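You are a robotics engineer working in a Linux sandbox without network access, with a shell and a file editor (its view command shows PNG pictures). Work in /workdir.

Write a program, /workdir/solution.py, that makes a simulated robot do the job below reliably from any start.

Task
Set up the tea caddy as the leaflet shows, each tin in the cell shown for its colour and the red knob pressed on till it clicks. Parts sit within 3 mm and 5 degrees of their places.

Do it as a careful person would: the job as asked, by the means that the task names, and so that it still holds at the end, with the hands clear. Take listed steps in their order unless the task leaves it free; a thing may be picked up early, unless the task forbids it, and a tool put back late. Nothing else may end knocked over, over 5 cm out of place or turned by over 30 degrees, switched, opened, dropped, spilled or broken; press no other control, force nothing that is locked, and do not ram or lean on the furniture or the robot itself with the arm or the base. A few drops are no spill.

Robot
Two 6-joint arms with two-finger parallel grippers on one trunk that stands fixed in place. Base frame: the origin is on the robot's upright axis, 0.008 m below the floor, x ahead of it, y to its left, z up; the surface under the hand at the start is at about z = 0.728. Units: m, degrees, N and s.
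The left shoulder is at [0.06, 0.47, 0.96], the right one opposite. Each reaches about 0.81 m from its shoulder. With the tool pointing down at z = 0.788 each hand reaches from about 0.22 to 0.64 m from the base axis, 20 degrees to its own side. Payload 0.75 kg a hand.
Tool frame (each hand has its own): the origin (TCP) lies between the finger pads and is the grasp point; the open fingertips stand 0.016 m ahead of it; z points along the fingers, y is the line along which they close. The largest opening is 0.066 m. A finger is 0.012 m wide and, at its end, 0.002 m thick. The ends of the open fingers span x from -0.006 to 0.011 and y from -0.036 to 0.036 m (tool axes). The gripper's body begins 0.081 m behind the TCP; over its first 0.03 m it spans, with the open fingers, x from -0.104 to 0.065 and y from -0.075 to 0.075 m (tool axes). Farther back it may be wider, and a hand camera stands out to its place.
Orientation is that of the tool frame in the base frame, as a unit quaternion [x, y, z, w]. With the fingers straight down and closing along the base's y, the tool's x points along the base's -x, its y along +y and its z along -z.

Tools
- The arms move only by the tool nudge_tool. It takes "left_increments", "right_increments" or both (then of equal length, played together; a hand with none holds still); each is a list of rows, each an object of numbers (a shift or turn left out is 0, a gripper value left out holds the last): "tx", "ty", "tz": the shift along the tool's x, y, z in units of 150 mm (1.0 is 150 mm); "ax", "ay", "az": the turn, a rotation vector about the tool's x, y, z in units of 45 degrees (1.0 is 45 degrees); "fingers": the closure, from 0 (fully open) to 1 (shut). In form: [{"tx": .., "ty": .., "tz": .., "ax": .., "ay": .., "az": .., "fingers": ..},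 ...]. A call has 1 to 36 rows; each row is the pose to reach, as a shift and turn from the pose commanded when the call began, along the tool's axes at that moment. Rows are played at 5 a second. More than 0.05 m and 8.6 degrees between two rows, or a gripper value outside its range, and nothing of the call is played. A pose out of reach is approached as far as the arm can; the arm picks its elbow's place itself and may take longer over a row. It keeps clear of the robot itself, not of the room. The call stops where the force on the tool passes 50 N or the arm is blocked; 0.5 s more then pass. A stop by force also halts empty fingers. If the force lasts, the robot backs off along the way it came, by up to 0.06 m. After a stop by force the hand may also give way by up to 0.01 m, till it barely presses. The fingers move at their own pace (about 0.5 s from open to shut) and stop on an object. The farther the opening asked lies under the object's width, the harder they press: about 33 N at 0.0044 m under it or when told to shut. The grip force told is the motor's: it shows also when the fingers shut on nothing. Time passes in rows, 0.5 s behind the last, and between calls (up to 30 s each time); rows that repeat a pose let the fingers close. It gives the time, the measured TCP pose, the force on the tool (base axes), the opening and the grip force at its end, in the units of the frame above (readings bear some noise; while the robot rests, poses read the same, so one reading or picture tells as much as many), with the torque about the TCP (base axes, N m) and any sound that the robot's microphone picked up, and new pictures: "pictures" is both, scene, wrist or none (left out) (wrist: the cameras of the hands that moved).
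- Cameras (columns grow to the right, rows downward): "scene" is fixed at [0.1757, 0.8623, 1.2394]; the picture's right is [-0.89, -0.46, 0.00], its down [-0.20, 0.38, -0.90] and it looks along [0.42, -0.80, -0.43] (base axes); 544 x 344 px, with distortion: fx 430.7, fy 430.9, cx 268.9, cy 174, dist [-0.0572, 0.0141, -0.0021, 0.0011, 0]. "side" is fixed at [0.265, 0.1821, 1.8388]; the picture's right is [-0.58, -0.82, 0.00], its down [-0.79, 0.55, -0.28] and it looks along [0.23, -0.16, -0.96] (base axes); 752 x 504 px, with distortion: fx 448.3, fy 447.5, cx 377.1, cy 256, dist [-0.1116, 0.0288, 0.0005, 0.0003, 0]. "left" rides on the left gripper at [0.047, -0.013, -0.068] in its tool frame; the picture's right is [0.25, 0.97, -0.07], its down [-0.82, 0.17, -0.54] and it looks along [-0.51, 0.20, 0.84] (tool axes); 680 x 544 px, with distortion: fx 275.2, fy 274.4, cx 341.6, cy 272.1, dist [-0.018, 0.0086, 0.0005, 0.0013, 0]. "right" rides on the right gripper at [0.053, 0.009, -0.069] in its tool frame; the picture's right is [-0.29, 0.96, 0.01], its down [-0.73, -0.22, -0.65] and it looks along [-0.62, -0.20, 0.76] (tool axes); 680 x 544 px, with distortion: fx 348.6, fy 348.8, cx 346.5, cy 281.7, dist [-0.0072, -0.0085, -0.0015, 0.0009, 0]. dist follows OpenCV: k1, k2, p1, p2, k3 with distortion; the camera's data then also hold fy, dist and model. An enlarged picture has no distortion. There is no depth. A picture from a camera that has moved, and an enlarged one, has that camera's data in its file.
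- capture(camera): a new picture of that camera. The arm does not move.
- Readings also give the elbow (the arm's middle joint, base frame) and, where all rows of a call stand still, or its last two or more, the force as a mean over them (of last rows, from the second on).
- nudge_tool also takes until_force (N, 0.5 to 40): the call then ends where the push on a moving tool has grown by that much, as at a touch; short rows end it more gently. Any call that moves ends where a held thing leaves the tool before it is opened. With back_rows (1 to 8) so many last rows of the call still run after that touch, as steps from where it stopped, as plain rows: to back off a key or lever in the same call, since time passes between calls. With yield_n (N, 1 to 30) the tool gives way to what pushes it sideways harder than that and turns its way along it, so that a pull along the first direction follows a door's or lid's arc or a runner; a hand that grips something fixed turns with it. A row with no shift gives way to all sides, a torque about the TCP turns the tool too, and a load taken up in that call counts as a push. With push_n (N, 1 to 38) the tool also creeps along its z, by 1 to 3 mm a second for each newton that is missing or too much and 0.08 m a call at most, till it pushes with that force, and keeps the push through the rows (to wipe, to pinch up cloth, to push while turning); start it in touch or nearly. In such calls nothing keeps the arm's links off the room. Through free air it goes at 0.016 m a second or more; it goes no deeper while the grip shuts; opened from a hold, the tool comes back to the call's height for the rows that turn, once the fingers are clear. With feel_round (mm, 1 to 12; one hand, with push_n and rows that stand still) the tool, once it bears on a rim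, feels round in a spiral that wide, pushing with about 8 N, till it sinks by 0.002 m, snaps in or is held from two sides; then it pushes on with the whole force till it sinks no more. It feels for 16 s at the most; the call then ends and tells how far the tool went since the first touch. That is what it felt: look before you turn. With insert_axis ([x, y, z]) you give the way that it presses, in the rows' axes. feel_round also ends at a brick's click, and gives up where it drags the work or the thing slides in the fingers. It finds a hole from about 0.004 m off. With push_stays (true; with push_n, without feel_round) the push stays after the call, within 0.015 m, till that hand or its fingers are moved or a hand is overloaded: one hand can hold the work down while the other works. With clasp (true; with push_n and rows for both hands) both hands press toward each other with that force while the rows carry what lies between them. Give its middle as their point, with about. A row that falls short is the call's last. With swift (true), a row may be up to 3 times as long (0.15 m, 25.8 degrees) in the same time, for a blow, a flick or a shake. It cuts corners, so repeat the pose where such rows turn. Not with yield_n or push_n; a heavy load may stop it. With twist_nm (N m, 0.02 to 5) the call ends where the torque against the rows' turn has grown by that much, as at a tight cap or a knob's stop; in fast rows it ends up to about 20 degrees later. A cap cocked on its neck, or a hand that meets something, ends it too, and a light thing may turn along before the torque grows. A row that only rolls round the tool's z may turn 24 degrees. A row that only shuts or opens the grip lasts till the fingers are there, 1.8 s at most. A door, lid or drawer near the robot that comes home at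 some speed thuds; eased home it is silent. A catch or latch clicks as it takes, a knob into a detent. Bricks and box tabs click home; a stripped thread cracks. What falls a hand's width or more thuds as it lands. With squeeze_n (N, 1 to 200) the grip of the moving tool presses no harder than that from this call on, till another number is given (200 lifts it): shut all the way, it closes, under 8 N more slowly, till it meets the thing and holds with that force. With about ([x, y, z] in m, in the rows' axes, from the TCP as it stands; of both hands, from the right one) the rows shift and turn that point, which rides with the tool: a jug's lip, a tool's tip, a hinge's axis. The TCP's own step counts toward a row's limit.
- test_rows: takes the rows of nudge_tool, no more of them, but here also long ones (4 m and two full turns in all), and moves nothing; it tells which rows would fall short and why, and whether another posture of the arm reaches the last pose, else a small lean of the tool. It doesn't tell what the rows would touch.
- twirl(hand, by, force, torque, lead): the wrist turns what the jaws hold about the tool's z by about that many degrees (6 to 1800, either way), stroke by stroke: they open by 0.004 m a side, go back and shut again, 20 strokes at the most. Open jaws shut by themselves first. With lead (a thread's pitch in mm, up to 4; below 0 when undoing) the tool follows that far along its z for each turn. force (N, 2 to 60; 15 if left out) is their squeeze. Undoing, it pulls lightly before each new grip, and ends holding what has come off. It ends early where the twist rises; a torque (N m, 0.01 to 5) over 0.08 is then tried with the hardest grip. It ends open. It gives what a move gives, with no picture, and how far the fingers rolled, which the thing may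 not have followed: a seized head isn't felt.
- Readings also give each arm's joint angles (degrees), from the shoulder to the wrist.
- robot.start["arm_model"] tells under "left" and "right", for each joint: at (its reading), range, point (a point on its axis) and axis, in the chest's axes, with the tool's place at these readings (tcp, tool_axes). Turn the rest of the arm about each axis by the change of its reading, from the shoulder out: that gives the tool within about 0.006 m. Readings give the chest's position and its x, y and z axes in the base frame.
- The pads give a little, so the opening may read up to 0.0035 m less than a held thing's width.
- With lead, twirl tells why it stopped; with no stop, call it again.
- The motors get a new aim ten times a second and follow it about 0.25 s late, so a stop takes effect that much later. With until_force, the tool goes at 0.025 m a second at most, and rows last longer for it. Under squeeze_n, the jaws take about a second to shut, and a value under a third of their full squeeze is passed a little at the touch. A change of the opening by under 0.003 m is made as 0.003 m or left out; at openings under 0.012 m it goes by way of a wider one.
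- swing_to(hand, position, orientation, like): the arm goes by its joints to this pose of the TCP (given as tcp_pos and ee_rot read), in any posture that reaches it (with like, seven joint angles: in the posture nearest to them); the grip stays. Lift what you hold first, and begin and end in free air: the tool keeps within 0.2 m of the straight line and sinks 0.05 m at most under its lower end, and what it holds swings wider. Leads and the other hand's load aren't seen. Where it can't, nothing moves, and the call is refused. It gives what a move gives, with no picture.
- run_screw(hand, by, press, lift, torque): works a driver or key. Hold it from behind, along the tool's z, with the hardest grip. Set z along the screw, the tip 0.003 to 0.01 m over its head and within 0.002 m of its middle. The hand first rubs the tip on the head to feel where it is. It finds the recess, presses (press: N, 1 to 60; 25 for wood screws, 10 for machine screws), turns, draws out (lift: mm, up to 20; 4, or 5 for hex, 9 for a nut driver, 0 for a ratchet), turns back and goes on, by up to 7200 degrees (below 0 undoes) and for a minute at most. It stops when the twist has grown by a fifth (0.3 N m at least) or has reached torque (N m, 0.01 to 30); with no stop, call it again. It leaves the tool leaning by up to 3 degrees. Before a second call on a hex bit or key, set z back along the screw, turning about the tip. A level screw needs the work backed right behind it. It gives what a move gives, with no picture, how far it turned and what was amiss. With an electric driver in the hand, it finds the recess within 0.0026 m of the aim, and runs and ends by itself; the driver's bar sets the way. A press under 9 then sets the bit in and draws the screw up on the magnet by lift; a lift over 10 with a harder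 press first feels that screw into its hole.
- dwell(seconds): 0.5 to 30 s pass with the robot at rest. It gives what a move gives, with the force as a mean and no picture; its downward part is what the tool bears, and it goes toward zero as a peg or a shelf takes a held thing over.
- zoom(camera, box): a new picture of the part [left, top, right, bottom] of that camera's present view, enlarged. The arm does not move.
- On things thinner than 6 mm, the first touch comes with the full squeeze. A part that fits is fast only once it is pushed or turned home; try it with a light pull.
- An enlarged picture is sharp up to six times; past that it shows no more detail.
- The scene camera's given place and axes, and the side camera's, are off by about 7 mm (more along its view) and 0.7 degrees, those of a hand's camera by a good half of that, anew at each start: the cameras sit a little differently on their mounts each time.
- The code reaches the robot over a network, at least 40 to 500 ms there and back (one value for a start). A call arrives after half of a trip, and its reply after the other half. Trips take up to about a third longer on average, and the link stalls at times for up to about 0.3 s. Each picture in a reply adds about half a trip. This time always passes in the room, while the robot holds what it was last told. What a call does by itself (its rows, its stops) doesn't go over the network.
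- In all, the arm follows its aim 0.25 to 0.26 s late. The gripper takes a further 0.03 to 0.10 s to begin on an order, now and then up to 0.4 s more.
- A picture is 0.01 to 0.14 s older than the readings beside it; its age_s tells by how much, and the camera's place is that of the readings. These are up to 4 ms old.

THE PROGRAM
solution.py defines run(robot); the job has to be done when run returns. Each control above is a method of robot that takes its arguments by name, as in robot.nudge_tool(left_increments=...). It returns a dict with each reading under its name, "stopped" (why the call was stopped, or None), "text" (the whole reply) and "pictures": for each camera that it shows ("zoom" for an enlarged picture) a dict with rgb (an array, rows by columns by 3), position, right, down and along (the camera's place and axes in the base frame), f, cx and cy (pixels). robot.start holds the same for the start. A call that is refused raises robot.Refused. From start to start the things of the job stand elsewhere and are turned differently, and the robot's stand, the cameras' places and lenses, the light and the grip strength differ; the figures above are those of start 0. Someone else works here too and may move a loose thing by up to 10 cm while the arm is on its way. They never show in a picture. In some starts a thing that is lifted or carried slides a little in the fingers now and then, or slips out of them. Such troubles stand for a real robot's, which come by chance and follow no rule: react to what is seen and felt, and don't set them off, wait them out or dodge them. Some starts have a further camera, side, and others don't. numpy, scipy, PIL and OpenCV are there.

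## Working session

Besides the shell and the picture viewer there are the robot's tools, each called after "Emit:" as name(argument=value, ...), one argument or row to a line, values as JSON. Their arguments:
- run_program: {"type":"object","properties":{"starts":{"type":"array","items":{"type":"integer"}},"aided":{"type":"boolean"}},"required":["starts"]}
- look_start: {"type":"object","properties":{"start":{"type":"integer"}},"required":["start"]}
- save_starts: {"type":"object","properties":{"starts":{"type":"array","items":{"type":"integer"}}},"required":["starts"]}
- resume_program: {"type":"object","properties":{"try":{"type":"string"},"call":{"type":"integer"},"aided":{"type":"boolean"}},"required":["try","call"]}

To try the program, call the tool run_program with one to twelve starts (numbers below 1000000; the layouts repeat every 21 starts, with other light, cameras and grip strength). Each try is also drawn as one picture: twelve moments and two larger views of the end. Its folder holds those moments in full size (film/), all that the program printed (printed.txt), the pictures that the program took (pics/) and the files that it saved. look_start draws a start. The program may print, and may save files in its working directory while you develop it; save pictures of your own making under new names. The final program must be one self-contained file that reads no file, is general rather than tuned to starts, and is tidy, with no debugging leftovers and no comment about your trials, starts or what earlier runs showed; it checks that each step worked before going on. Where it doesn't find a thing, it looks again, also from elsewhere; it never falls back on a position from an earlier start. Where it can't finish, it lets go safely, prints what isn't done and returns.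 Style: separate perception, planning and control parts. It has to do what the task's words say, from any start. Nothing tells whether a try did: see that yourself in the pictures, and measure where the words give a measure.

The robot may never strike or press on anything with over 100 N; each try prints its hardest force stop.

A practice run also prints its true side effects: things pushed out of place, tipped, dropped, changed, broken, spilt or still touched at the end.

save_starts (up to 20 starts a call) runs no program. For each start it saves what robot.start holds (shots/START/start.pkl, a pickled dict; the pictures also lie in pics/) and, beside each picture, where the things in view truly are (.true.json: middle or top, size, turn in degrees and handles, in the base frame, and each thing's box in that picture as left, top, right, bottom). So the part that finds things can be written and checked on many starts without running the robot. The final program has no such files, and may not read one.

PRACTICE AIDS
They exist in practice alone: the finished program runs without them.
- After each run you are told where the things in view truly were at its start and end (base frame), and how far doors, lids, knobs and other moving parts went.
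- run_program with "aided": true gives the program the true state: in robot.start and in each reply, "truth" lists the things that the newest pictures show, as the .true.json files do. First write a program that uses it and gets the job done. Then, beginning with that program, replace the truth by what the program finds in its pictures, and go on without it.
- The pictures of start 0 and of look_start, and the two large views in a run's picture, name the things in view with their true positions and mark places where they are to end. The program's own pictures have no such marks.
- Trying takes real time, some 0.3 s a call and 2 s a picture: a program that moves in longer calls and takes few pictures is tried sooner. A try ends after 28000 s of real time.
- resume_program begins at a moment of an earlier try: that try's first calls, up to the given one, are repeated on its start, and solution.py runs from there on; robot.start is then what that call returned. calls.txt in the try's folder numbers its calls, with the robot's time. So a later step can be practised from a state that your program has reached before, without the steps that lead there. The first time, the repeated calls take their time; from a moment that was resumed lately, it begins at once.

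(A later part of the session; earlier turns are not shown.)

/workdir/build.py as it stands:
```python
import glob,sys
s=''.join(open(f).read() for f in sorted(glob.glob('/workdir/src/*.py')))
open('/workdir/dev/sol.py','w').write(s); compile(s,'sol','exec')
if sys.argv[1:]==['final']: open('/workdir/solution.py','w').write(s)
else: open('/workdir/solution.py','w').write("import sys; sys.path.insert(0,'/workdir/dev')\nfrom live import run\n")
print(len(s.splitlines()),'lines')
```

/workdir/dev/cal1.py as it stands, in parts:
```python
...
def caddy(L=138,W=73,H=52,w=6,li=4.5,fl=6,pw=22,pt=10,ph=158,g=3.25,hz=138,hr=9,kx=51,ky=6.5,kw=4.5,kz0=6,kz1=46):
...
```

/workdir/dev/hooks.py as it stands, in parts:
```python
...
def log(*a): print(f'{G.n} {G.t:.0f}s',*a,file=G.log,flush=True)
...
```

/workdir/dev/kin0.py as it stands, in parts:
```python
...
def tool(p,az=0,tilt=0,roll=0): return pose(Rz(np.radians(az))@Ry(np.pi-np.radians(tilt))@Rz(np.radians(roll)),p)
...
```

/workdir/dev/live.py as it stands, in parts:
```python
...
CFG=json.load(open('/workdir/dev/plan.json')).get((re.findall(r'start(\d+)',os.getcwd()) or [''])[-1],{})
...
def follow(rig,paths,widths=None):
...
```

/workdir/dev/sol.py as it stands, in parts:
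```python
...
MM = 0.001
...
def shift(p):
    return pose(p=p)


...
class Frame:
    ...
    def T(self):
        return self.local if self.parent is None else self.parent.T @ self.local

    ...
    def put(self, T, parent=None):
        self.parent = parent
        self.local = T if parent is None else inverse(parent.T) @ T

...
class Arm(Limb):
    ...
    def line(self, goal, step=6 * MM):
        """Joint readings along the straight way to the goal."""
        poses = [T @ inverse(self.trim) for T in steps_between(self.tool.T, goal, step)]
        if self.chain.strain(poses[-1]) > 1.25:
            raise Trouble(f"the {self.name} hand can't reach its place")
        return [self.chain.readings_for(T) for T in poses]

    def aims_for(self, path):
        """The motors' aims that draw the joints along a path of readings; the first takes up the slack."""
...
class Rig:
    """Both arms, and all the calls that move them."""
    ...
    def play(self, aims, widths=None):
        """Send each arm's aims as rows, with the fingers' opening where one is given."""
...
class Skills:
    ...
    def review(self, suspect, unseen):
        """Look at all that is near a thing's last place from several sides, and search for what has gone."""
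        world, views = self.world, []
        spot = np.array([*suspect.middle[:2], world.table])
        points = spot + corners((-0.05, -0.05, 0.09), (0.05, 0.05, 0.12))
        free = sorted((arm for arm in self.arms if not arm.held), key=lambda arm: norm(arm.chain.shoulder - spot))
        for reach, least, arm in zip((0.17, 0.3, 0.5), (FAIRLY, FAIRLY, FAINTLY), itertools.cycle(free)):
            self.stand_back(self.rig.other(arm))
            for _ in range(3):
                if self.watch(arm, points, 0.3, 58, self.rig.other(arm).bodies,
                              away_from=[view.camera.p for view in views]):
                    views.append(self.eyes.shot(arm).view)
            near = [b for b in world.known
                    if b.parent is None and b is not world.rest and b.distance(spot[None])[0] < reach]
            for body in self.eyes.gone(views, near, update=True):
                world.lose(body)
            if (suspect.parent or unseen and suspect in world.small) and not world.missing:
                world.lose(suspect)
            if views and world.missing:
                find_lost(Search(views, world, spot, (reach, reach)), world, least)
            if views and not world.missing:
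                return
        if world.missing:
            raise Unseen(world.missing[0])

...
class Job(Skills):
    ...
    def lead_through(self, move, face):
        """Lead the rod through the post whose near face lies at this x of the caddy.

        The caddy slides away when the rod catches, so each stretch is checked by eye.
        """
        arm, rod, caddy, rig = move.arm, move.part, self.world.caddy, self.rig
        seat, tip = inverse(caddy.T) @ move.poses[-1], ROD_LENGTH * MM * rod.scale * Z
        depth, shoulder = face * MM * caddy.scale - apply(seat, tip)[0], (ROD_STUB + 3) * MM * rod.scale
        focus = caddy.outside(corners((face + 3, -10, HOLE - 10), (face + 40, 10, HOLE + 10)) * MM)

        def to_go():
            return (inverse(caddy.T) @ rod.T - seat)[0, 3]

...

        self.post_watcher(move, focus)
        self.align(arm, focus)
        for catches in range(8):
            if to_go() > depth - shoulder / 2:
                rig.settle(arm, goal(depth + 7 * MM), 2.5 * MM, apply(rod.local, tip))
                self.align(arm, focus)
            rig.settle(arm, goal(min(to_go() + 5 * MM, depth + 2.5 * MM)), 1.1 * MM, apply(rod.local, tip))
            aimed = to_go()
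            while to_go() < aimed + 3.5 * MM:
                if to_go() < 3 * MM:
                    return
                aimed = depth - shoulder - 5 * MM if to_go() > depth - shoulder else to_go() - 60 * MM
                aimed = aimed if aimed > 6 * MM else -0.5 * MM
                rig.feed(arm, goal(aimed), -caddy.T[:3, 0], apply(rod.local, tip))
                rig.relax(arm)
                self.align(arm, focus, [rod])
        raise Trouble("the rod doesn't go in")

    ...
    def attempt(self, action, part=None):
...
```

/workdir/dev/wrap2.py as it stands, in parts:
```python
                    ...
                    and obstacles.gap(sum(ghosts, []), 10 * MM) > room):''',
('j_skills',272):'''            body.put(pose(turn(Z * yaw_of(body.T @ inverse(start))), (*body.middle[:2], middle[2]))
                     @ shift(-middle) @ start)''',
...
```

View /workdir/v/a.png

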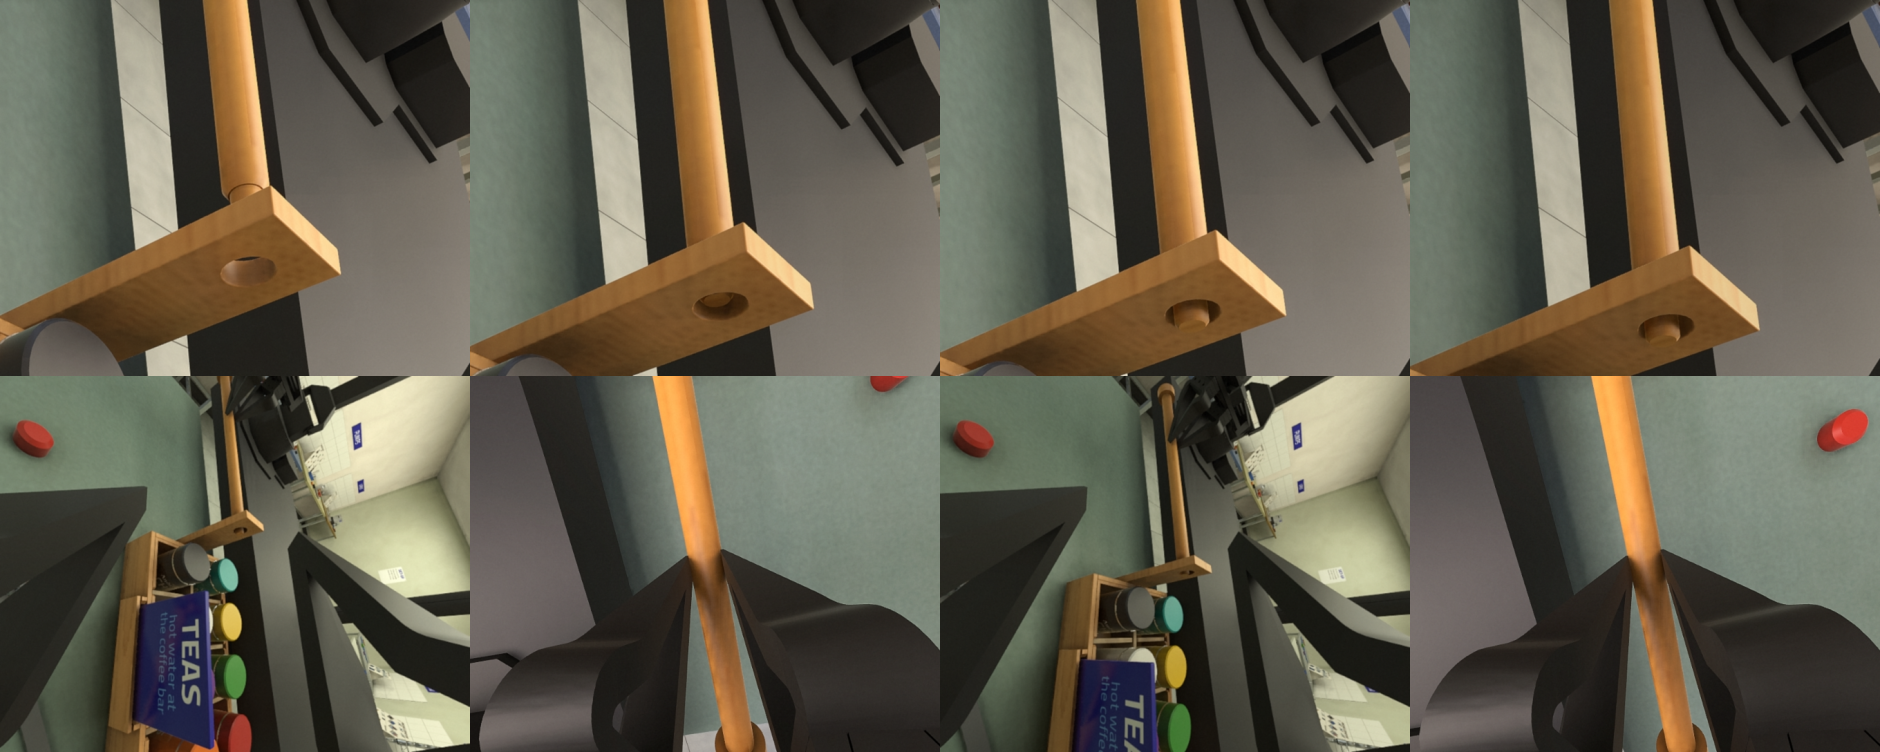

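```bash
cd /workdir; grep -n "def gone" -A32 src/g_tracking.py; grep -n "def track" -A22 src/g_tracking.py;  grep -n "def lose" -A12 src/d_world.py; sed -n 1,47p dev/live.py | cut -c1-210
```

```text
100:    def gone(self, views, bodies, update=False):
101-        """Those of the bodies that these views should show, but don't."""
102-        missing = []
103-        for body in bodies:
104-            middle = shift(body.middle)
105-            turns = (0.1, 0.1, 0) if body.shape in (TIN, KNOB) else (0.1, 0.1, 2)
106-            fit = Fit(list(itertools.product(views, self.world.group(body))), [*self.world.known, self.world.trunk],
107-                      {body: spread_about(body, middle, spreads((4, 4, 0.7), turns))})
108-            if sum(edges.proof.sum() for edges in fit.edges) > 14 and fit.support()[1] < 0.33:
109-                missing.append(body)
110-            if not update or body in missing:
111-                fit.undo()
112-        return missing
113-
114-    def find_in_hand(self, arm, views, spread):
115-        """Search for a part that has slid or swivelled since it was taken; only a clearly better pose is adopted."""
116-        def trial(local, wider):
117-            part.local = local
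118-            fit = self.fit(views, {part: wider * spread})
119-            found = part.local
120-            fit.undo()
121-            return fit, found
122-
123-        part, before = arm.held, arm.held.local
124-        slips = [shift(PINCH - drop * MM * arm.tool.T[2, :3]) @ pose(turn(Y * angle * DEG)) @ shift(-PINCH) @ arm.taken
125-                 for angle in (*range(-60, 61, 12), -8, -4, 4, 8) for drop in (0, 8, 16)]
126-        slips += [arm.taken @ shift(aside * MM * (Z if part.shape is ROD else X))
127-                  for aside in (-42, -28, -14, 14, 28, 42)]
128-        options = [(1.2 * trial(before, 1)[0].evidence(), before)]
129-        for fit, found in (trial(local, 2) for local in (before, *slips)):
130-            options.append((fit.evidence() * (fit.confidence(part) > 0.45), found))
131-        part.local = max(options, key=lambda option: option[0])[1]
49:    def track(self, views, loose, optional=(), least=0.4):
50-        """Update the loose bodies from the views; all but the optional ones have to show."""
51-        def trial(wider):
52-            fit = self.fit(views, {body: wider * spread for body, spread in loose.items()})
53-            fit.undo()
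54-            return fit, np.array([fit.confidence(body) for body in needed] + [1])
55-
56-        needed, expected = [body for body in loose if body not in optional], {body: body.local for body in loose}
57-        best, shares = trial(1)
58-        if shares.min() <= 0.7:
59-            fit, wide = trial(3)
60-            better = shares.min() < least or wide.sum() > shares.sum() + 0.1 or fit.evidence() > 1.15 * best.evidence()
61-            if better and wide.min() >= least:
62-                best, shares = fit, wide
63-        if shares.min() < least:
64-            raise Unseen(needed[shares.argmin()])
65-        best.redo()
66-        for arm in self.arms:
67-            arm.adopt_trim()
68-        for body, local in expected.items():
69-            vertices = body.shape.vertices
70-            if body.parent and np.abs(apply(local, vertices) - apply(body.local, vertices)).max() > 2 * MM:
71-                self.prefer(views, body, local, 0.25 * loose[body])
55:    def lose(self, body):
56-        body.put(body.T)
57-        for b in self.group(body):
58-            b.lost = True
59-
60-    def seat(self, x, y, z=FLOOR, yaw=0):
61-        return pose(turn(Z * yaw * DEG), np.array([x, y, z]) * MM * self.scale)
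62-
63-    def seats(self, shape):
64-        """The places in the caddy for parts of this shape; the cells back row first and from left to right."""
65-        return {SHORT: [self.seat(x, 0, yaw=90) for x in (PITCH, 0, -PITCH)], LONG: [self.seat(0, 0)],
66-                CARD: [self.seat(0, POCKET, POCKET_FLOOR)],
67-                TIN: [self.seat((k % 4 - 1.5) * PITCH, (0.5 - k // 4) * PITCH) for k in range(8)]}.get(shape, [])
from hooks import *
for n in ['survey','carry','slot_in','stand_in','park','slide','watch','thread_rod','fit_knob','touch','take','let_go','review','recover','check_tins','slip_on','lay_down','squeeze_handle','give_up']: announce(
def where(e): return '<'.join(f.name for f in traceback.extract_tb(e.__traceback__)[::-1] if 'sol.py' in f.filename and f.name!='attempt')
_ca=sol.calibrate_arms
def ca(chains,shots,w): pickle.dump((shots,),open('shots.pkl','wb')); return _ca(chains,shots,w)
sol.calibrate_arms=ca
def pr(s):
    e=sys.exc_info()[1]; s=re.sub(r'stopped in row.*left the tool.*','DROP',s); s=f'{G.n} {s[:90]} '+(where(e)[:32] if e and s[0]=='T' else ''); log('PRINT',s); print(s.replace("isn't where it was expected","un
sol.print=pr
def a_gone(eyes,r,c,views,bodies,update=False):
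    if r or update: log('  gone',[b.name for b in r],'of',len(bodies))
    if r and G.pics and views: pickle.dump((views,bodies,eyes.world),open(f'gone_{G.n:04d}.pkl','wb')); mont([draw(x,bodies=eyes.world.known) for x in views],min(len(views),3),f'gone_{G.n:04d}.jpg')
wrapm(Eyes,'gone',a_gone)
_sup=Fit.support
def sup(s,*a,**k):
    r=_sup(s,*a,**k)
    if sys._getframe(1).f_code.co_name=='gone' and s.frames[0].name=='rack': log('  rackgone',sum(e.proof.sum() for e in s.edges),'%d %.2f'%r,v(difference(s.starts[0],s.frames[0].local)/U))
    return r
Fit.support=sup
wrapm(Search,'accept',lambda s,r,c,b:log('  found',b.name,v(b.p/MM),v(rotvec(b.T[:3,:3])/DEG)))
wrapm(Job,'leave_seated',lambda j,r,c,m,*a:log('SEATED',m.part.name,v(r/U)))
import os,json,re
CFG=json.load(open('/workdir/dev/plan.json')).get((re.findall(r'start(\d+)',os.getcwd()) or [''])[-1],{})
_follow=Rig.follow
def follow(rig,paths,widths=None):
    st=[f.name for f in traceback.extract_stack()]
    for arm,path in paths.items():
        for d in CFG.get('drop',[]):
            if arm.held and d[0] in arm.held.name and d[1] in st:
                CFG['drop'].remove(d); _follow(rig,{arm:path[:max(1,int(len(path)*d[2]))]}); log('TESTDROP',d,v(arm.held.middle/MM))
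                rig.grip({arm:min(arm.width+.012,.066)}); rig.grip({arm:0}); raise Stopped('TEST '+d[0][:4])
    for d in CFG.get('drop',[]):
        if d[0]=='caddy' and st[-2]=='carry':
            d[3]-=1
            if d[3]<0:
                CFG['drop'].remove(d); _follow(rig,{a:p[:max(1,int(len(p)*d[2]))] for a,p in paths.items()}); arm=getattr(rig,d[1]); log('TESTDROP',d)
                rig.grip({arm:.03}); rig.grip({arm:0}); raise Stopped('TEST')
    _follow(rig,paths,widths)
Rig.follow=follow
def a_locate(s,r,c,b,l):
    if G.pics and G.n>40: pickle.dump((s.views,b,s.world,c),open(f'loc_{G.n:04d}.pkl','wb')); mont([draw(x,bodies=[b],scene=s.world.known) for x in s.views],3,f'loc_{G.n:04d}.jpg')
wrapm(Search,"locate",a_locate,lambda s,b,l:b.T)
def run(robot):
    P,job,step=begin(robot); mock=type(robot).__name__=='Mock'
    try:
        if step==0: job.attempt(job.survey)
        if step<=1: job.plan=[(n,getattr(a,'func',a).__name__,getattr(a,'args',()),p) for n,a,p in job.steps()]
```

```bash
cd /workdir && PYTHONPATH=. python3 - <<'EOF'
from dev.ed import *
sub('k_job','''            aimed = to_go()
            while to_go() < aimed + 3.5 * MM:
                if to_go() < 3 * MM:
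                    return
                aimed = depth - shoulder - 5 * MM if to_go() > depth - shoulder else to_go() - 60 * MM
''','''            aimed, stretch = to_go(), 8 * MM
            while to_go() < aimed + 3.5 * MM:
                if to_go() < 3 * MM:
                    return
                if to_go() > depth - shoulder:
                    aimed = depth - shoulder - 5 * MM
                else:
                    aimed, stretch = to_go() - stretch, min(3 * stretch, 60 * MM)
''')
sub('k_job','''        The caddy slides away when the rod catches, so each stretch is checked by eye.
''','''        The caddy slides away when the rod catches, so the stretches start short and each is checked by eye.
''')
sub('j_skills','''            if (suspect.parent or unseen and suspect in world.small) and not world.missing:
''','''            if (suspect.parent or unseen and (suspect in world.small or self.planner.variety)) and not world.missing:
''')
sub('dev/live.py','''        if step==0: job.attempt(job.survey)
''','''        if step==0: job.attempt(job.survey); job.world.caddy.put(job.world.caddy.T@shift(CFG.get('alias',0)*MM*X))
''')
sub('dev/live.py','''def run(robot):
''','''_feed=Rig.feed
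def feed(rig,arm,goal,way,*a,**k):
    if CFG.get('ram') and sys._getframe(1).f_code.co_name=='lead_through':
        d=CFG.pop('ram'); log('TESTRAM',d); rig.follow({arm:arm.line(shift(-.011*Z-.002*way)@arm.tool.T)})
        return rig.play({arm:arm.aims_for(arm.line(shift(d*MM*way)@arm.tool.T,3*MM))})
    return _feed(rig,arm,goal,way,*a,**k)
Rig.feed=feed
def run(robot):
''')
import json
json.dump({'401':{'alias':65,'ram':70},'402':{'alias':-65,'ram':45},'403':{'alias':35,'ram':25},'410':{'alias':-35,'ram':90},'404':{'alias':95,'ram':60},'405':{'alias':-20,'ram':35}},open('dev/plan.json','w'))
EOF
python3 build.py && cd dev && python3 mock.py 3 2>&1 | tail -1 | grep -o "DONE.*\|GAVE.*\|CRASH.*"
```

```text
3172 lines
DONE 398 sim 843s calls 398 cpu 23s
```

Emit:
run_program(
  starts=[401,402,403,404,405,410],
  aided=true,
)

```text
start 401: the program ran to its end; ended at 1252 s after 847 calls; force stops 0; side effects: none; picture: runs/063_start401/film.png
truly, at the start (base frame, m): tea caddy middle [0.6, 0.033, 0.803], turned -107.0 degrees; short divider middle [0.471, 0.421, 0.753], turned -105.0 degrees; short divider middle [0.511, 0.411, 0.753], turned -105.0 degrees; short divider middle [0.55, 0.4, 0.753], turned -105.0 degrees; long divider middle [0.589, 0.389, 0.753], turned -105.0 degrees; tea menu card middle [0.628, 0.378, 0.789], turned -105.0 degrees; assam tea tin middle [0.53, -0.171, 0.766], turned -107.0 degrees; green tea tin middle [0.571, -0.383, 0.766], turned -109.0 degrees; chamomile tea tin middle [0.439, -0.347, 0.766], turned -49.0 degrees; mint tea tin middle [0.726, -0.233, 0.766], turned -131.0 degrees; rooibos tea tin middle [0.747, -0.349, 0.766], turned -117.0 degrees; berry tea tin middle [0.631, -0.163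, 0.766], turned -63.0 degrees; jasmine tea tin middle [0.437, -0.26, 0.766], turned -119.0 degrees; chai tea tin middle [0.557, -0.261, 0.766], turned -82.0 degrees; caddy handle middle [0.446, 0.045, 0.747], turned 176.0 degrees; handle knob middle [0.414, -0.19, 0.733], turned -103.0 degrees
truly, at the end (base frame, m): tea caddy middle [0.303, 0.026, 0.802], turned -90.0 degrees; short divider middle [0.297, -0.04, 0.753], turned 0.0 degrees; short divider middle [0.297, 0.026, 0.753], turned -180.0 degrees; short divider middle [0.297, 0.093, 0.753], turned 0.0 degrees; long divider middle [0.297, 0.027, 0.753], turned -90.0 degrees; tea menu card middle [0.374, 0.026, 0.812], turned -90.0 degrees; assam tea tin middle [0.263, 0.126, 0.774], turned -76.0 degrees; green tea tin middle [0.264, 0.059, 0.774], turned -78.0 degrees; chamomile tea tin middle [0.265, -0.007, 0.774], turned -18.0 degrees; mint tea tin middle [0.265, -0.075, 0.774], turned 125.0 degrees; rooibos tea tin middle [0.33, 0.126, 0.774], turned -86.0 degrees; berry tea tin middle [0.331, 0.059, 0.774], turned -62.0 degrees; jasmine tea tin middle [0.33, -0.006, 0.774], turned -119.0 degrees; chai tea tin middle [0.33, -0.074, 0.774], turned 158.0 degrees; caddy handle middle [0.296, 0.023, 0.859], turned -180.0 degrees; handle knob middle [0.296, 0.188, 0.859], turned -180.0 degrees
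45  caddy unseen. track<size_up<reach_for<carry<br| 621  caddy unseen. track<track<track_held<align<lea| 636  caddy unseen. track<track<track_held<align<lea| DONE 843 JUDGE n=16 worst teal tin 2.2 tinbelief 0.7

start 402: the program ran to its end; ended at 1226 s after 821 calls; force stops 0; side effects: none; picture: runs/063_start402/film.png
truly, at the start (base frame, m): tea caddy middle [0.598, 0.059, 0.79], turned -105.0 degrees; short divider middle [0.495, 0.379, 0.745], turned -82.0 degrees; short divider middle [0.533, 0.378, 0.745], turned -82.0 degrees; short divider middle [0.568, 0.4, 0.745], turned -82.0 degrees; long divider middle [0.607, 0.388, 0.745], turned -82.0 degrees; tea menu card middle [0.644, 0.393, 0.778], turned -82.0 degrees; assam tea tin middle [0.612, -0.118, 0.757], turned -117.0 degrees; green tea tin middle [0.391, -0.284, 0.757], turned -118.0 degrees; chamomile tea tin middle [0.484, -0.338, 0.757], turned -111.0 degrees; mint tea tin middle [0.523, -0.252, 0.757], turned -150.0 degrees; rooibos tea tin middle [0.471, -0.094, 0.757], turned -99.0 degrees; berry tea tin middle [0.613, -0.269, 0.757], turned -126.0 degrees; jasmine tea tin middle [0.637, -0.378, 0.757], turned -136.0 degrees; chai tea tin middle [0.344, -0.161, 0.757], turned -119.0 degrees; caddy handle middle [0.463, 0.111, 0.739], turned -7.0 degrees; handle knob middle [0.434, -0.161, 0.727], turned -106.0 degrees
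truly, at the end (base frame, m): tea caddy middle [0.303, 0.028, 0.79], turned -90.0 degrees; short divider middle [0.298, -0.033, 0.745], turned -180.0 degrees; short divider middle [0.298, 0.028, 0.745], turned 0.0 degrees; short divider middle [0.298, 0.089, 0.745], turned -180.0 degrees; long divider middle [0.298, 0.028, 0.745], turned -90.0 degrees; tea menu card middle [0.369, 0.028, 0.799], turned -90.0 degrees; assam tea tin middle [0.268, 0.12, 0.764], turned -87.0 degrees; green tea tin middle [0.267, 0.058, 0.764], turned -102.0 degrees; chamomile tea tin middle [0.268, -0.003, 0.764], turned -80.0 degrees; mint tea tin middle [0.269, -0.064, 0.764], turned 135.0 degrees; rooibos tea tin middle [0.328, 0.119, 0.764], turned -114.0 degrees; berry tea tin middle [0.328, 0.059, 0.764], turned -111.0 degrees; jasmine tea tin middle [0.328, -0.003, 0.764], turned -123.0 degrees; chai tea tin middle [0.329, -0.064, 0.764], turned 106.0 degrees; caddy handle middle [0.297, 0.025, 0.842], turned 0.0 degrees; handle knob middle [0.296, 0.177, 0.842], turned 0.0 degrees
70  caddy unseen. track<size_up<reach_for<carry<br| 406  white tin unseen. track<size_up<reach_for<pick<fet| 628  caddy unseen. track<track<track_held<align<lea| DONE 817 JUDGE n=16 worst red tin 1.8 tinbelief 1.0

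start 403: the program ran to its end; ended at 1585 s after 1114 calls; force stops 0; side effects: none; picture: runs/063_start403/film.png
truly, at the start (base frame, m): tea caddy middle [0.621, 0.12, 0.812], turned -84.0 degrees; short divider middle [0.428, 0.393, 0.761], turned -72.0 degrees; short divider middle [0.467, 0.406, 0.761], turned -72.0 degrees; short divider middle [0.507, 0.419, 0.761], turned -72.0 degrees; long divider middle [0.547, 0.432, 0.761], turned -72.0 degrees; tea menu card middle [0.587, 0.445, 0.799], turned -72.0 degrees; assam tea tin middle [0.576, -0.214, 0.774], turned -131.0 degrees; green tea tin middle [0.718, -0.124, 0.774], turned -73.0 degrees; chamomile tea tin middle [0.652, -0.342, 0.774], turned -43.0 degrees; mint tea tin middle [0.612, -0.104, 0.774], turned -100.0 degrees; rooibos tea tin middle [0.672, -0.252, 0.774], turned -87.0 degrees; berry tea tin middle [0.494, -0.327, 0.774], turned -74.0 degrees; jasmine tea tin middle [0.423, -0.168, 0.774], turned -101.0 degrees; chai tea tin middle [0.751, -0.238, 0.774], turned -110.0 degrees; caddy handle middle [0.478, 0.102, 0.755], turned -1.0 degrees; handle knob middle [0.366, 0.022, 0.741], turned -112.0 degrees
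truly, at the end (base frame, m): tea caddy middle [0.303, 0.032, 0.812], turned -91.0 degrees; short divider middle [0.296, -0.036, 0.761], turned 179.0 degrees; short divider middle [0.296, 0.032, 0.761], turned -1.0 degrees; short divider middle [0.297, 0.1, 0.761], turned 179.0 degrees; long divider middle [0.297, 0.032, 0.761], turned -91.0 degrees; tea menu card middle [0.376, 0.033, 0.822], turned -90.0 degrees; assam tea tin middle [0.262, 0.135, 0.783], turned -101.0 degrees; green tea tin middle [0.263, 0.067, 0.783], turned 168.0 degrees; chamomile tea tin middle [0.263, -0.001, 0.783], turned 4.0 degrees; mint tea tin middle [0.261, -0.07, 0.783], turned 154.0 degrees; rooibos tea tin middle [0.332, 0.134, 0.783], turned -60.0 degrees; berry tea tin middle [0.33, 0.066, 0.783], turned -58.0 degrees; jasmine tea tin middle [0.33, -0.002, 0.783], turned -115.0 degrees; chai tea tin middle [0.33, -0.069, 0.783], turned 40.0 degrees; caddy handle middle [0.297, 0.029, 0.87], turned -1.0 degrees; handle knob middle [0.298, 0.199, 0.87], turned -1.0 degrees
93  caddy unseen. track<size_up<reach_for<carry<br| 281  long divider has swivelled in the fingers. track_held<align<insert<slot_in| 382 DROP play<follow<travel<hover<fetch<l| 697 DROP play<follow<travel<hover<fetch<l| DONE 1110 JUDGE n=16 worst card 1.5 tinbelief 0.9

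start 404: the program ran to its end; ended at 1307 s after 855 calls; force stops 0; side effects: none; picture: runs/063_start404/film.png
truly, at the start (base frame, m): tea caddy middle [0.595, 0.037, 0.805], turned -85.0 degrees; short divider middle [0.477, 0.41, 0.756], turned -97.0 degrees; short divider middle [0.516, 0.405, 0.756], turned -97.0 degrees; short divider middle [0.556, 0.395, 0.756], turned -96.0 degrees; long divider middle [0.596, 0.392, 0.756], turned -98.0 degrees; tea menu card middle [0.636, 0.39, 0.792], turned -97.0 degrees; assam tea tin middle [0.576, -0.336, 0.768], turned -106.0 degrees; green tea tin middle [0.69, -0.16, 0.768], turned -83.0 degrees; chamomile tea tin middle [0.703, -0.347, 0.768], turned -98.0 degrees; mint tea tin middle [0.605, -0.151, 0.768], turned -124.0 degrees; rooibos tea tin middle [0.52, -0.19, 0.768], turned -90.0 degrees; berry tea tin middle [0.47, -0.251, 0.768], turned -32.0 degrees; jasmine tea tin middle [0.385, -0.266, 0.768], turned -161.0 degrees; chai tea tin middle [0.542, -0.263, 0.768], turned -109.0 degrees; caddy handle middle [0.432, 0.097, 0.75], turned -2.0 degrees; handle knob middle [0.397, -0.116, 0.736], turned -109.0 degrees
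truly, at the end (base frame, m): tea caddy middle [0.292, 0.028, 0.805], turned -90.0 degrees; short divider middle [0.287, -0.037, 0.756], turned -180.0 degrees; short divider middle [0.286, 0.028, 0.756], turned 0.0 degrees; short divider middle [0.286, 0.093, 0.756], turned 0.0 degrees; long divider middle [0.286, 0.028, 0.756], turned -90.0 degrees; tea menu card middle [0.362, 0.03, 0.814], turned -90.0 degrees; assam tea tin middle [0.254, 0.127, 0.777], turned -62.0 degrees; green tea tin middle [0.253, 0.059, 0.777], turned -38.0 degrees; chamomile tea tin middle [0.253, -0.004, 0.777], turned -158.0 degrees; mint tea tin middle [0.255, -0.072, 0.777], turned 147.0 degrees; rooibos tea tin middle [0.319, 0.127, 0.777], turned -58.0 degrees; berry tea tin middle [0.318, 0.062, 0.777], turned -31.0 degrees; jasmine tea tin middle [0.319, -0.005, 0.777], turned -160.0 degrees; chai tea tin middle [0.319, -0.071, 0.777], turned 132.0 degrees; caddy handle middle [0.286, 0.025, 0.86], turned -180.0 degrees; handle knob middle [0.284, 0.188, 0.86], turned -180.0 degrees
67  caddy unseen. track<size_up<reach_for<carry<br| 662  caddy unseen. track<track<track_held<align<lea| DONE 851 JUDGE n=16 worst knob 2.4 tinbelief 1.1

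start 405: the program ran to its end; ended at 1555 s after 928 calls; force stops 0; side effects: none; picture: runs/063_start405/film.png
truly, at the start (base frame, m): tea caddy middle [0.565, -0.02, 0.805], turned -99.0 degrees; short divider middle [0.404, 0.379, 0.759], turned -117.0 degrees; short divider middle [0.439, 0.362, 0.759], turned -117.0 degrees; short divider middle [0.473, 0.344, 0.759], turned -117.0 degrees; long divider middle [0.508, 0.327, 0.759], turned -117.0 degrees; tea menu card middle [0.542, 0.31, 0.793], turned -117.0 degrees; assam tea tin middle [0.347, -0.175, 0.771], turned -133.0 degrees; green tea tin middle [0.63, -0.3, 0.771], turned -49.0 degrees; chamomile tea tin middle [0.712, -0.195, 0.771], turned -31.0 degrees; mint tea tin middle [0.525, -0.331, 0.771], turned -112.0 degrees; rooibos tea tin middle [0.649, -0.236, 0.771], turned -80.0 degrees; berry tea tin middle [0.613, -0.376, 0.771], turned -86.0 degrees; jasmine tea tin middle [0.454, -0.314, 0.771], turned -98.0 degrees; chai tea tin middle [0.724, -0.335, 0.771], turned -79.0 degrees; caddy handle middle [0.432, 0.038, 0.753], turned -7.0 degrees; handle knob middle [0.398, -0.194, 0.74], turned -94.0 degrees
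truly, at the end (base frame, m): tea caddy middle [0.292, 0.027, 0.805], turned -89.0 degrees; short divider middle [0.288, -0.036, 0.759], turned 1.0 degrees; short divider middle [0.287, 0.027, 0.759], turned -179.0 degrees; short divider middle [0.286, 0.089, 0.759], turned -179.0 degrees; long divider middle [0.287, 0.026, 0.759], turned -89.0 degrees; tea menu card middle [0.36, 0.029, 0.814], turned -89.0 degrees; assam tea tin middle [0.253, 0.119, 0.778], turned 64.0 degrees; green tea tin middle [0.256, 0.056, 0.778], turned -18.0 degrees; chamomile tea tin middle [0.257, -0.005, 0.778], turned 30.0 degrees; mint tea tin middle [0.258, -0.069, 0.778], turned -168.0 degrees; rooibos tea tin middle [0.316, 0.121, 0.778], turned -95.0 degrees; berry tea tin middle [0.316, 0.059, 0.778], turned -70.0 degrees; jasmine tea tin middle [0.319, -0.004, 0.778], turned -82.0 degrees; chai tea tin middle [0.32, -0.066, 0.778], turned 57.0 degrees; caddy handle middle [0.286, 0.023, 0.859], turned -179.0 degrees; handle knob middle [0.283, 0.18, 0.859], turned 1.0 degrees
54 DROP play<follow<move_by<withdraw<fet| 681 DROP play<follow<travel<hover<fetch<t| 701  caddy unseen. track<track<track_held<align<lea| 730  caddy unseen. track<track<track_held<align<lea| DONE 924 JUDGE n=16 worst purple tin 1.6 tinbelief 0.6

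start 410: the program ran to its end; ended at 1437 s after 968 calls; force stops 0; side effects: none; picture: runs/063_start410/film.png
truly, at the start (base frame, m): tea caddy middle [0.617, 0.07, 0.802], turned -84.0 degrees; short divider middle [0.451, 0.394, 0.751], turned -63.0 degrees; short divider middle [0.489, 0.413, 0.751], turned -63.0 degrees; short divider middle [0.526, 0.432, 0.751], turned -63.0 degrees; long divider middle [0.564, 0.452, 0.751], turned -63.0 degrees; tea menu card middle [0.601, 0.471, 0.788], turned -63.0 degrees; assam tea tin middle [0.447, -0.298, 0.764], turned -131.0 degrees; green tea tin middle [0.653, -0.339, 0.764], turned -111.0 degrees; chamomile tea tin middle [0.753, -0.227, 0.764], turned -58.0 degrees; mint tea tin middle [0.379, -0.19, 0.764], turned -98.0 degrees; rooibos tea tin middle [0.584, -0.221, 0.764], turned -52.0 degrees; berry tea tin middle [0.693, -0.133, 0.764], turned -88.0 degrees; jasmine tea tin middle [0.662, -0.246, 0.764], turned -100.0 degrees; chai tea tin middle [0.544, -0.128, 0.764], turned -79.0 degrees; caddy handle middle [0.43, 0.053, 0.744], turned -159.0 degrees; handle knob middle [0.464, -0.196, 0.73], turned -116.0 degrees
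truly, at the end (base frame, m): tea caddy middle [0.288, 0.001, 0.802], turned -91.0 degrees; short divider middle [0.281, -0.068, 0.751], turned 179.0 degrees; short divider middle [0.281, 0.001, 0.751], turned -1.0 degrees; short divider middle [0.282, 0.07, 0.751], turned -1.0 degrees; long divider middle [0.281, 0.001, 0.751], turned -91.0 degrees; tea menu card middle [0.362, 0.001, 0.812], turned -91.0 degrees; assam tea tin middle [0.249, 0.104, 0.772], turned 49.0 degrees; green tea tin middle [0.247, 0.036, 0.772], turned -96.0 degrees; chamomile tea tin middle [0.247, -0.035, 0.772], turned -1.0 degrees; mint tea tin middle [0.246, -0.105, 0.772], turned 143.0 degrees; rooibos tea tin middle [0.317, 0.104, 0.772], turned -36.0 degrees; berry tea tin middle [0.316, 0.034, 0.772], turned -88.0 degrees; jasmine tea tin middle [0.315, -0.035, 0.772], turned -70.0 degrees; chai tea tin middle [0.314, -0.105, 0.772], turned 71.0 degrees; caddy handle middle [0.281, -0.003, 0.861], turned 179.0 degrees; handle knob middle [0.283, 0.169, 0.861], turned -1.0 degrees
68  caddy unseen. track<size_up<reach_for<carry<br| 760  caddy unseen. track<track<track_held<align<lea| DONE 964 JUDGE n=16 worst teal tin 3.9 tinbelief 1.8
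```

```bash
cd /workdir && cp bak/solution_062.py solution.py && cp dev/plan.json dev/plan063.json && echo '{}' > dev/plan.json && cp -r src bak/22
```

```text
(no output)
```

```bash
cd /workdir && ls bak | tail -30 && diff -r src bak/22 && echo same; grep -a JUDGE runs/063_start410/log.txt | tail -20; grep -n "check_tins" -A32 src/k_job.py | head -120
```

```text
1
10
11
12
13
14
15
16
17
17pre
18
19
2
20
21
22
3
4
5
6
7
8
9
solution_036.py
solution_047.py
solution_054.py
solution_060.py
solution_062.py
same
964 1436s JUDGE caddy true [-0.1 0.4 -0.1] belief [0.0 0.0 0.0]
964 1436s JUDGE short divider true [0.6 0.6 0.0] belief [-0.4 0.6 -0.7]
964 1436s JUDGE short divider true [0.0 -0.3 0.0] belief [0.3 -0.2 -0.6]
964 1436s JUDGE short divider true [-0.6 -0.3 0.0] belief [0.2 0.7 -0.7]
964 1436s JUDGE long divider true [0.0 -0.3 0.0] belief [0.0 -0.4 -0.8]
964 1436s JUDGE card true [-1.1 0.7 0.3] belief [-1.4 0.3 -1.0]
964 1436s JUDGE rod true [1.3 0.7 0.3] belief [0.0 0.0 0.0]
964 1436s JUDGE red tin true [0.1 0.4 -1.9] belief [-0.1 0.3 0.5]
964 1436s JUDGE orange tin true [-0.8 0.0 -1.9] belief [-0.6 -0.3 0.5]
964 1436s JUDGE yellow tin true [2.3 0.4 -1.9] belief [1.3 0.6 0.5]
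964 1436s JUDGE green tin true [-0.3 -0.6 -1.9] belief [-0.2 -0.0 0.4]
964 1436s JUDGE teal tin true [3.9 0.3 -1.9] belief [2.5 0.2 0.6]
964 1436s JUDGE purple tin true [0.7 -0.0 -1.9] belief [0.5 -0.6 0.6]
964 1436s JUDGE white tin true [1.3 -0.1 -1.9] belief [0.3 -0.7 0.5]
964 1436s JUDGE black tin true [2.9 -0.1 -1.9] belief [1.1 -0.0 0.4]
964 1436s JUDGE knob true [1.2 0.5 0.5] belief [0.0 0.0 0.0]
279:    def check_tins(self, limits):
280-        """Measure all the tins, since later work may have shifted one; each round has its limit (mm)."""
281-        caddy, tins = self.world.caddy, [self.world.tins[colour] for colour in self.order]
282-        cells = dict(zip(tins, self.world.seats(TIN)))
283-        for tin in sorted(tins, key=lambda tin: not self.holder_of(tin)):
284-            if self.off_middle(tin, cells[tin]) > 15 * MM:
285-                self.stand_in(tin, cells[tin])
286-        for limit in limits:
287-            lids = np.array([tin.at(0, 0, TIN_HEIGHT + 2) for tin in tins])
288-            for arm in self.arms:
289-                self.watch(arm, lids, 0.26, 50, self.rig.other(arm).bodies)
290-            self.eyes.track(self.eyes.views(self.left, lids) + self.eyes.views(self.right, lids),
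291-                            {caddy: PUSHED, **dict.fromkeys(tins, 0.5 * IN_CELL)}, tins)
292-            shifted = [tin for tin in tins if self.off_middle(tin, cells[tin]) > limit * MM]
293-            for tin in shifted:
294-                self.stand_in(tin, cells[tin])
295-            if not shifted:
296-                return
297-
298-    # ---- the handle ----
299-
300-    def lead_through(self, move, face):
301-        """Lead the rod through the post whose near face lies at this x of the caddy.
302-
303-        The caddy slides away when the rod catches, so the stretches start short and each is checked by eye.
304-        """
305-        arm, rod, caddy, rig = move.arm, move.part, self.world.caddy, self.rig
306-        seat, tip = inverse(caddy.T) @ move.poses[-1], ROD_LENGTH * MM * rod.scale * Z
307-        depth, shoulder = face * MM * caddy.scale - apply(seat, tip)[0], (ROD_STUB + 3) * MM * rod.scale
308-        focus = caddy.outside(corners((face + 3, -10, HOLE - 10), (face + 40, 10, HOLE + 10)) * MM)
309-
310-        def to_go():
311-            return (inverse(caddy.T) @ rod.T - seat)[0, 3]
--
468:                ("centre the tins", partial(self.check_tins, (1.8, 2.1, 2.4)), None),
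469-                ("thread the rod", self.thread_rod, world.rod), ("press on the knob", self.fit_knob, world.knob),
470:                ("check the tins", partial(self.check_tins, (2.9,)), None),
471-                ("take the hands away", self.clear_hands, None)]
472-
473-    def prepare(self, part):
474-        """Before work on a part the caddy is near, and the hands hold nothing else, nor by a grip that failed."""
475-        for arm in self.arms:
476-            failing = self.planner.variety and part.shape in (TIN, KNOB)
477-            if arm.held and (arm.held is not part or failing or (part is self.world.knob and arm is self.right)):
478-                if arm.held.shape in (TIN, KNOB):
479-                    self.park(plan_access(self.planner, arm, arm.held, self.users_of(arm.held)))
480-                else:
481-                    self.lay_down(arm)
482-        if part.shape in (SHORT, LONG) and part.parent is None and not plan_lift(self.planner, part):
483-            self.free_plate(part)
484-        if self.world.knob.parent is not self.world.rod and (part is self.world.knob or self.world.rod_to_go is None):
485-            self.bring_caddy()
486-
487-    def recover(self, trouble, part):
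488-        """Back out of the work and find out how things stand now."""
489-        if isinstance(trouble, Stopped):
490-            self.part_hands()
491-        for arm in sorted(self.arms, key=lambda arm: bool(arm.held)):
492-            if arm.held:
493-                with contextlib.suppress(Unseen):
494-                    self.check_hold(arm)
495-            self.withdraw(arm)
496-        if not self.surveyed:
497-            return
498-        if self.world.missing and self.planner.variety and not any(arm.held for arm in self.arms):
499-            return self.survey()
500-        for arm in self.arms if self.planner.variety else ():
501-            self.stand_back(arm)
502-        body = next(iter(self.world.missing), trouble.body if isinstance(trouble, Unseen) else part)
```

```bash
cd /workdir && grep -n "JUDGE" -B32 -A6 dev/live.py | head -120; grep -n "def off_middle" -A14 src/*.py; grep -n "TIN" src/c_parts.py
```

```text
48-    return _feed(rig,arm,goal,way,*a,**k)
49-Rig.feed=feed
50-def run(robot):
51-    P,job,step=begin(robot); mock=type(robot).__name__=='Mock'
52-    try:
53-        if step==0: job.attempt(job.survey); job.world.caddy.put(job.world.caddy.T@shift(CFG.get('alias',0)*MM*X))
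54-        if step<=1: job.plan=[(n,getattr(a,'func',a).__name__,getattr(a,'args',()),p) for n,a,p in job.steps()]
55-        for k in range(max(step,1),len(job.plan)+1):
56-            if k not in CFG.get('steps',[k]): continue
57-            if not mock and k>step: job.rig._call(P.dwell,seconds=.5); checkpoint(job,k)
58-            n,a,args,p=job.plan[k-1]
59-            for s in CFG.get('shove',[]):
60-                if s[0]==k: job.attempt(partial(shove,job,p,s[1]),p)
61-            job.attempt(partial(getattr(job,a),*args),p)
62-        print('DONE',G.n,end=' ')
63-    except Trouble as e: print('GAVE UP',end=' '); job.give_up()
64-    except Exception as e: log(traceback.format_exc()); print('CRASH',traceback.format_exc()[-400:])
65-    if not mock: pickle.dump(job.world,open('world.pkl','wb'))
66-    if G.truth and not mock:
67-        try: judge(robot,job.world)
68-        except Exception as e: print('nojudge',repr(e)[:60])
69-def judge(robot,w):
70-    tr={}
71-    for c in robot.start['pictures']:
72-        for t in robot.capture(camera=c).get('truth',[]): tr[t['name']+str(t['centre'])]=t
73-    nm=lambda n:{'tea caddy':'caddy','tea menu card':'card','caddy handle':'rod','handle knob':'knob'}.get(n,NAMES.get(n.split()[0],'')+' tin' if 'tin' in n else n)
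74-    B=[b for b in w.group(w.caddy) if any(nm(t['name'])==b.name for t in tr.values())]
75-    Q=np.array([min((np.array(t['centre']) for t in tr.values() if nm(t['name'])==b.name),key=lambda c:norm(c-b.middle)) for b in B])
76-    P=apply(inverse(w.caddy.T),[b.middle for b in B]); p,q=P-P.mean(0),Q-Q.mean(0)
77-    a=np.arctan2(np.cross(q,p)[:,2].sum(),(q*p)[:,:2].sum()); L=q@turn(Z*a).T; ref=[k for k,b in enumerate(B) if b.shape in(CADDY,SHORT,LONG)]
78-    W=np.array([min((apply(T,b.shape.centre*b.scale) for T in w.seats(b.shape)),key=lambda c:norm(c-m),default=m) for b,m in zip(B,P)])
79-    L+=(W-L)[ref].mean(0); T=[k for k,b in enumerate(B) if b.shape is TIN]
80:    for k,b in enumerate(B): log('JUDGE',b.name,'true',v((L-W)[k]/MM),'belief',v((P-W)[k]/MM))
81:    e=np.linalg.norm((L-W)[:,:2],axis=1)/MM; print(f'JUDGE n={len(B)} worst {B[e.argmax()].name} {e.max():.1f}',end=' ')
82-    if T: print('tinbelief %.1f'%np.linalg.norm((L-P)[T,:2]/MM,axis=1).max())
83-def a_lo(e,r,c,views,b):
84-    if r and G.pics: log('  otherwise',b.name,v(c[:3,2]),v(b.T[:3,2])); pickle.dump((views,[b],e.world),open(f'dump_{G.n:04d}.pkl','wb'))
85-wrapm(Eyes,'lies_otherwise',a_lo,lambda e,views,b:b.T)
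86-
87-_pl=sol.plan_lift; HEM=set()
src/k_job.py:243:    def off_middle(self, tin, cell):
src/k_job.py-244-        return norm(tin.local[:3, 3] - cell[:3, 3]) if tin.parent is self.world.caddy and tin.upright else np.inf
src/k_job.py-245-
src/k_job.py-246-    def stand_in(self, tin, cell):
src/k_job.py-247-        """Stand a tin in its cell, and take it up again while it stands too far from the middle."""
src/k_job.py-248-        for within in (1.3, 1.5, 1.7, 1.9, 2.2):
src/k_job.py-249-            if self.off_middle(tin, cell) > within * MM:
src/k_job.py-250-                self.lower_tin(tin, cell)
src/k_job.py-251-        if self.off_middle(tin, cell) > 2.6 * MM:
src/k_job.py-252-            raise Trouble(f"the {tin.name} stands off the middle of its cell")
src/k_job.py-253-
src/k_job.py-254-    def lower_tin(self, tin, cell):
src/k_job.py-255-        arm, caddy, rig = self.hand_for(tin), self.world.caddy, self.rig
src/k_job.py-256-        inside = self.off_middle(tin, cell) < 15 * MM
src/k_job.py-257-        target = Station(spun(caddy.T @ cell), (TIN_HEIGHT * tin.scale + 20) * MM * Z, thickness_of(tin) + 8 * MM)
7:TIN_RADIUS, TIN_HEIGHT = 23.8, 85.0
48:TIN = Turned([[(TIN_RADIUS, 2.5), (TIN_RADIUS, TIN_HEIGHT - 1.5), (TIN_RADIUS - 1.5, TIN_HEIGHT)]])
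49:TIN.add_band(TIN_RADIUS + 0.2, 65.7, 67.5)
```

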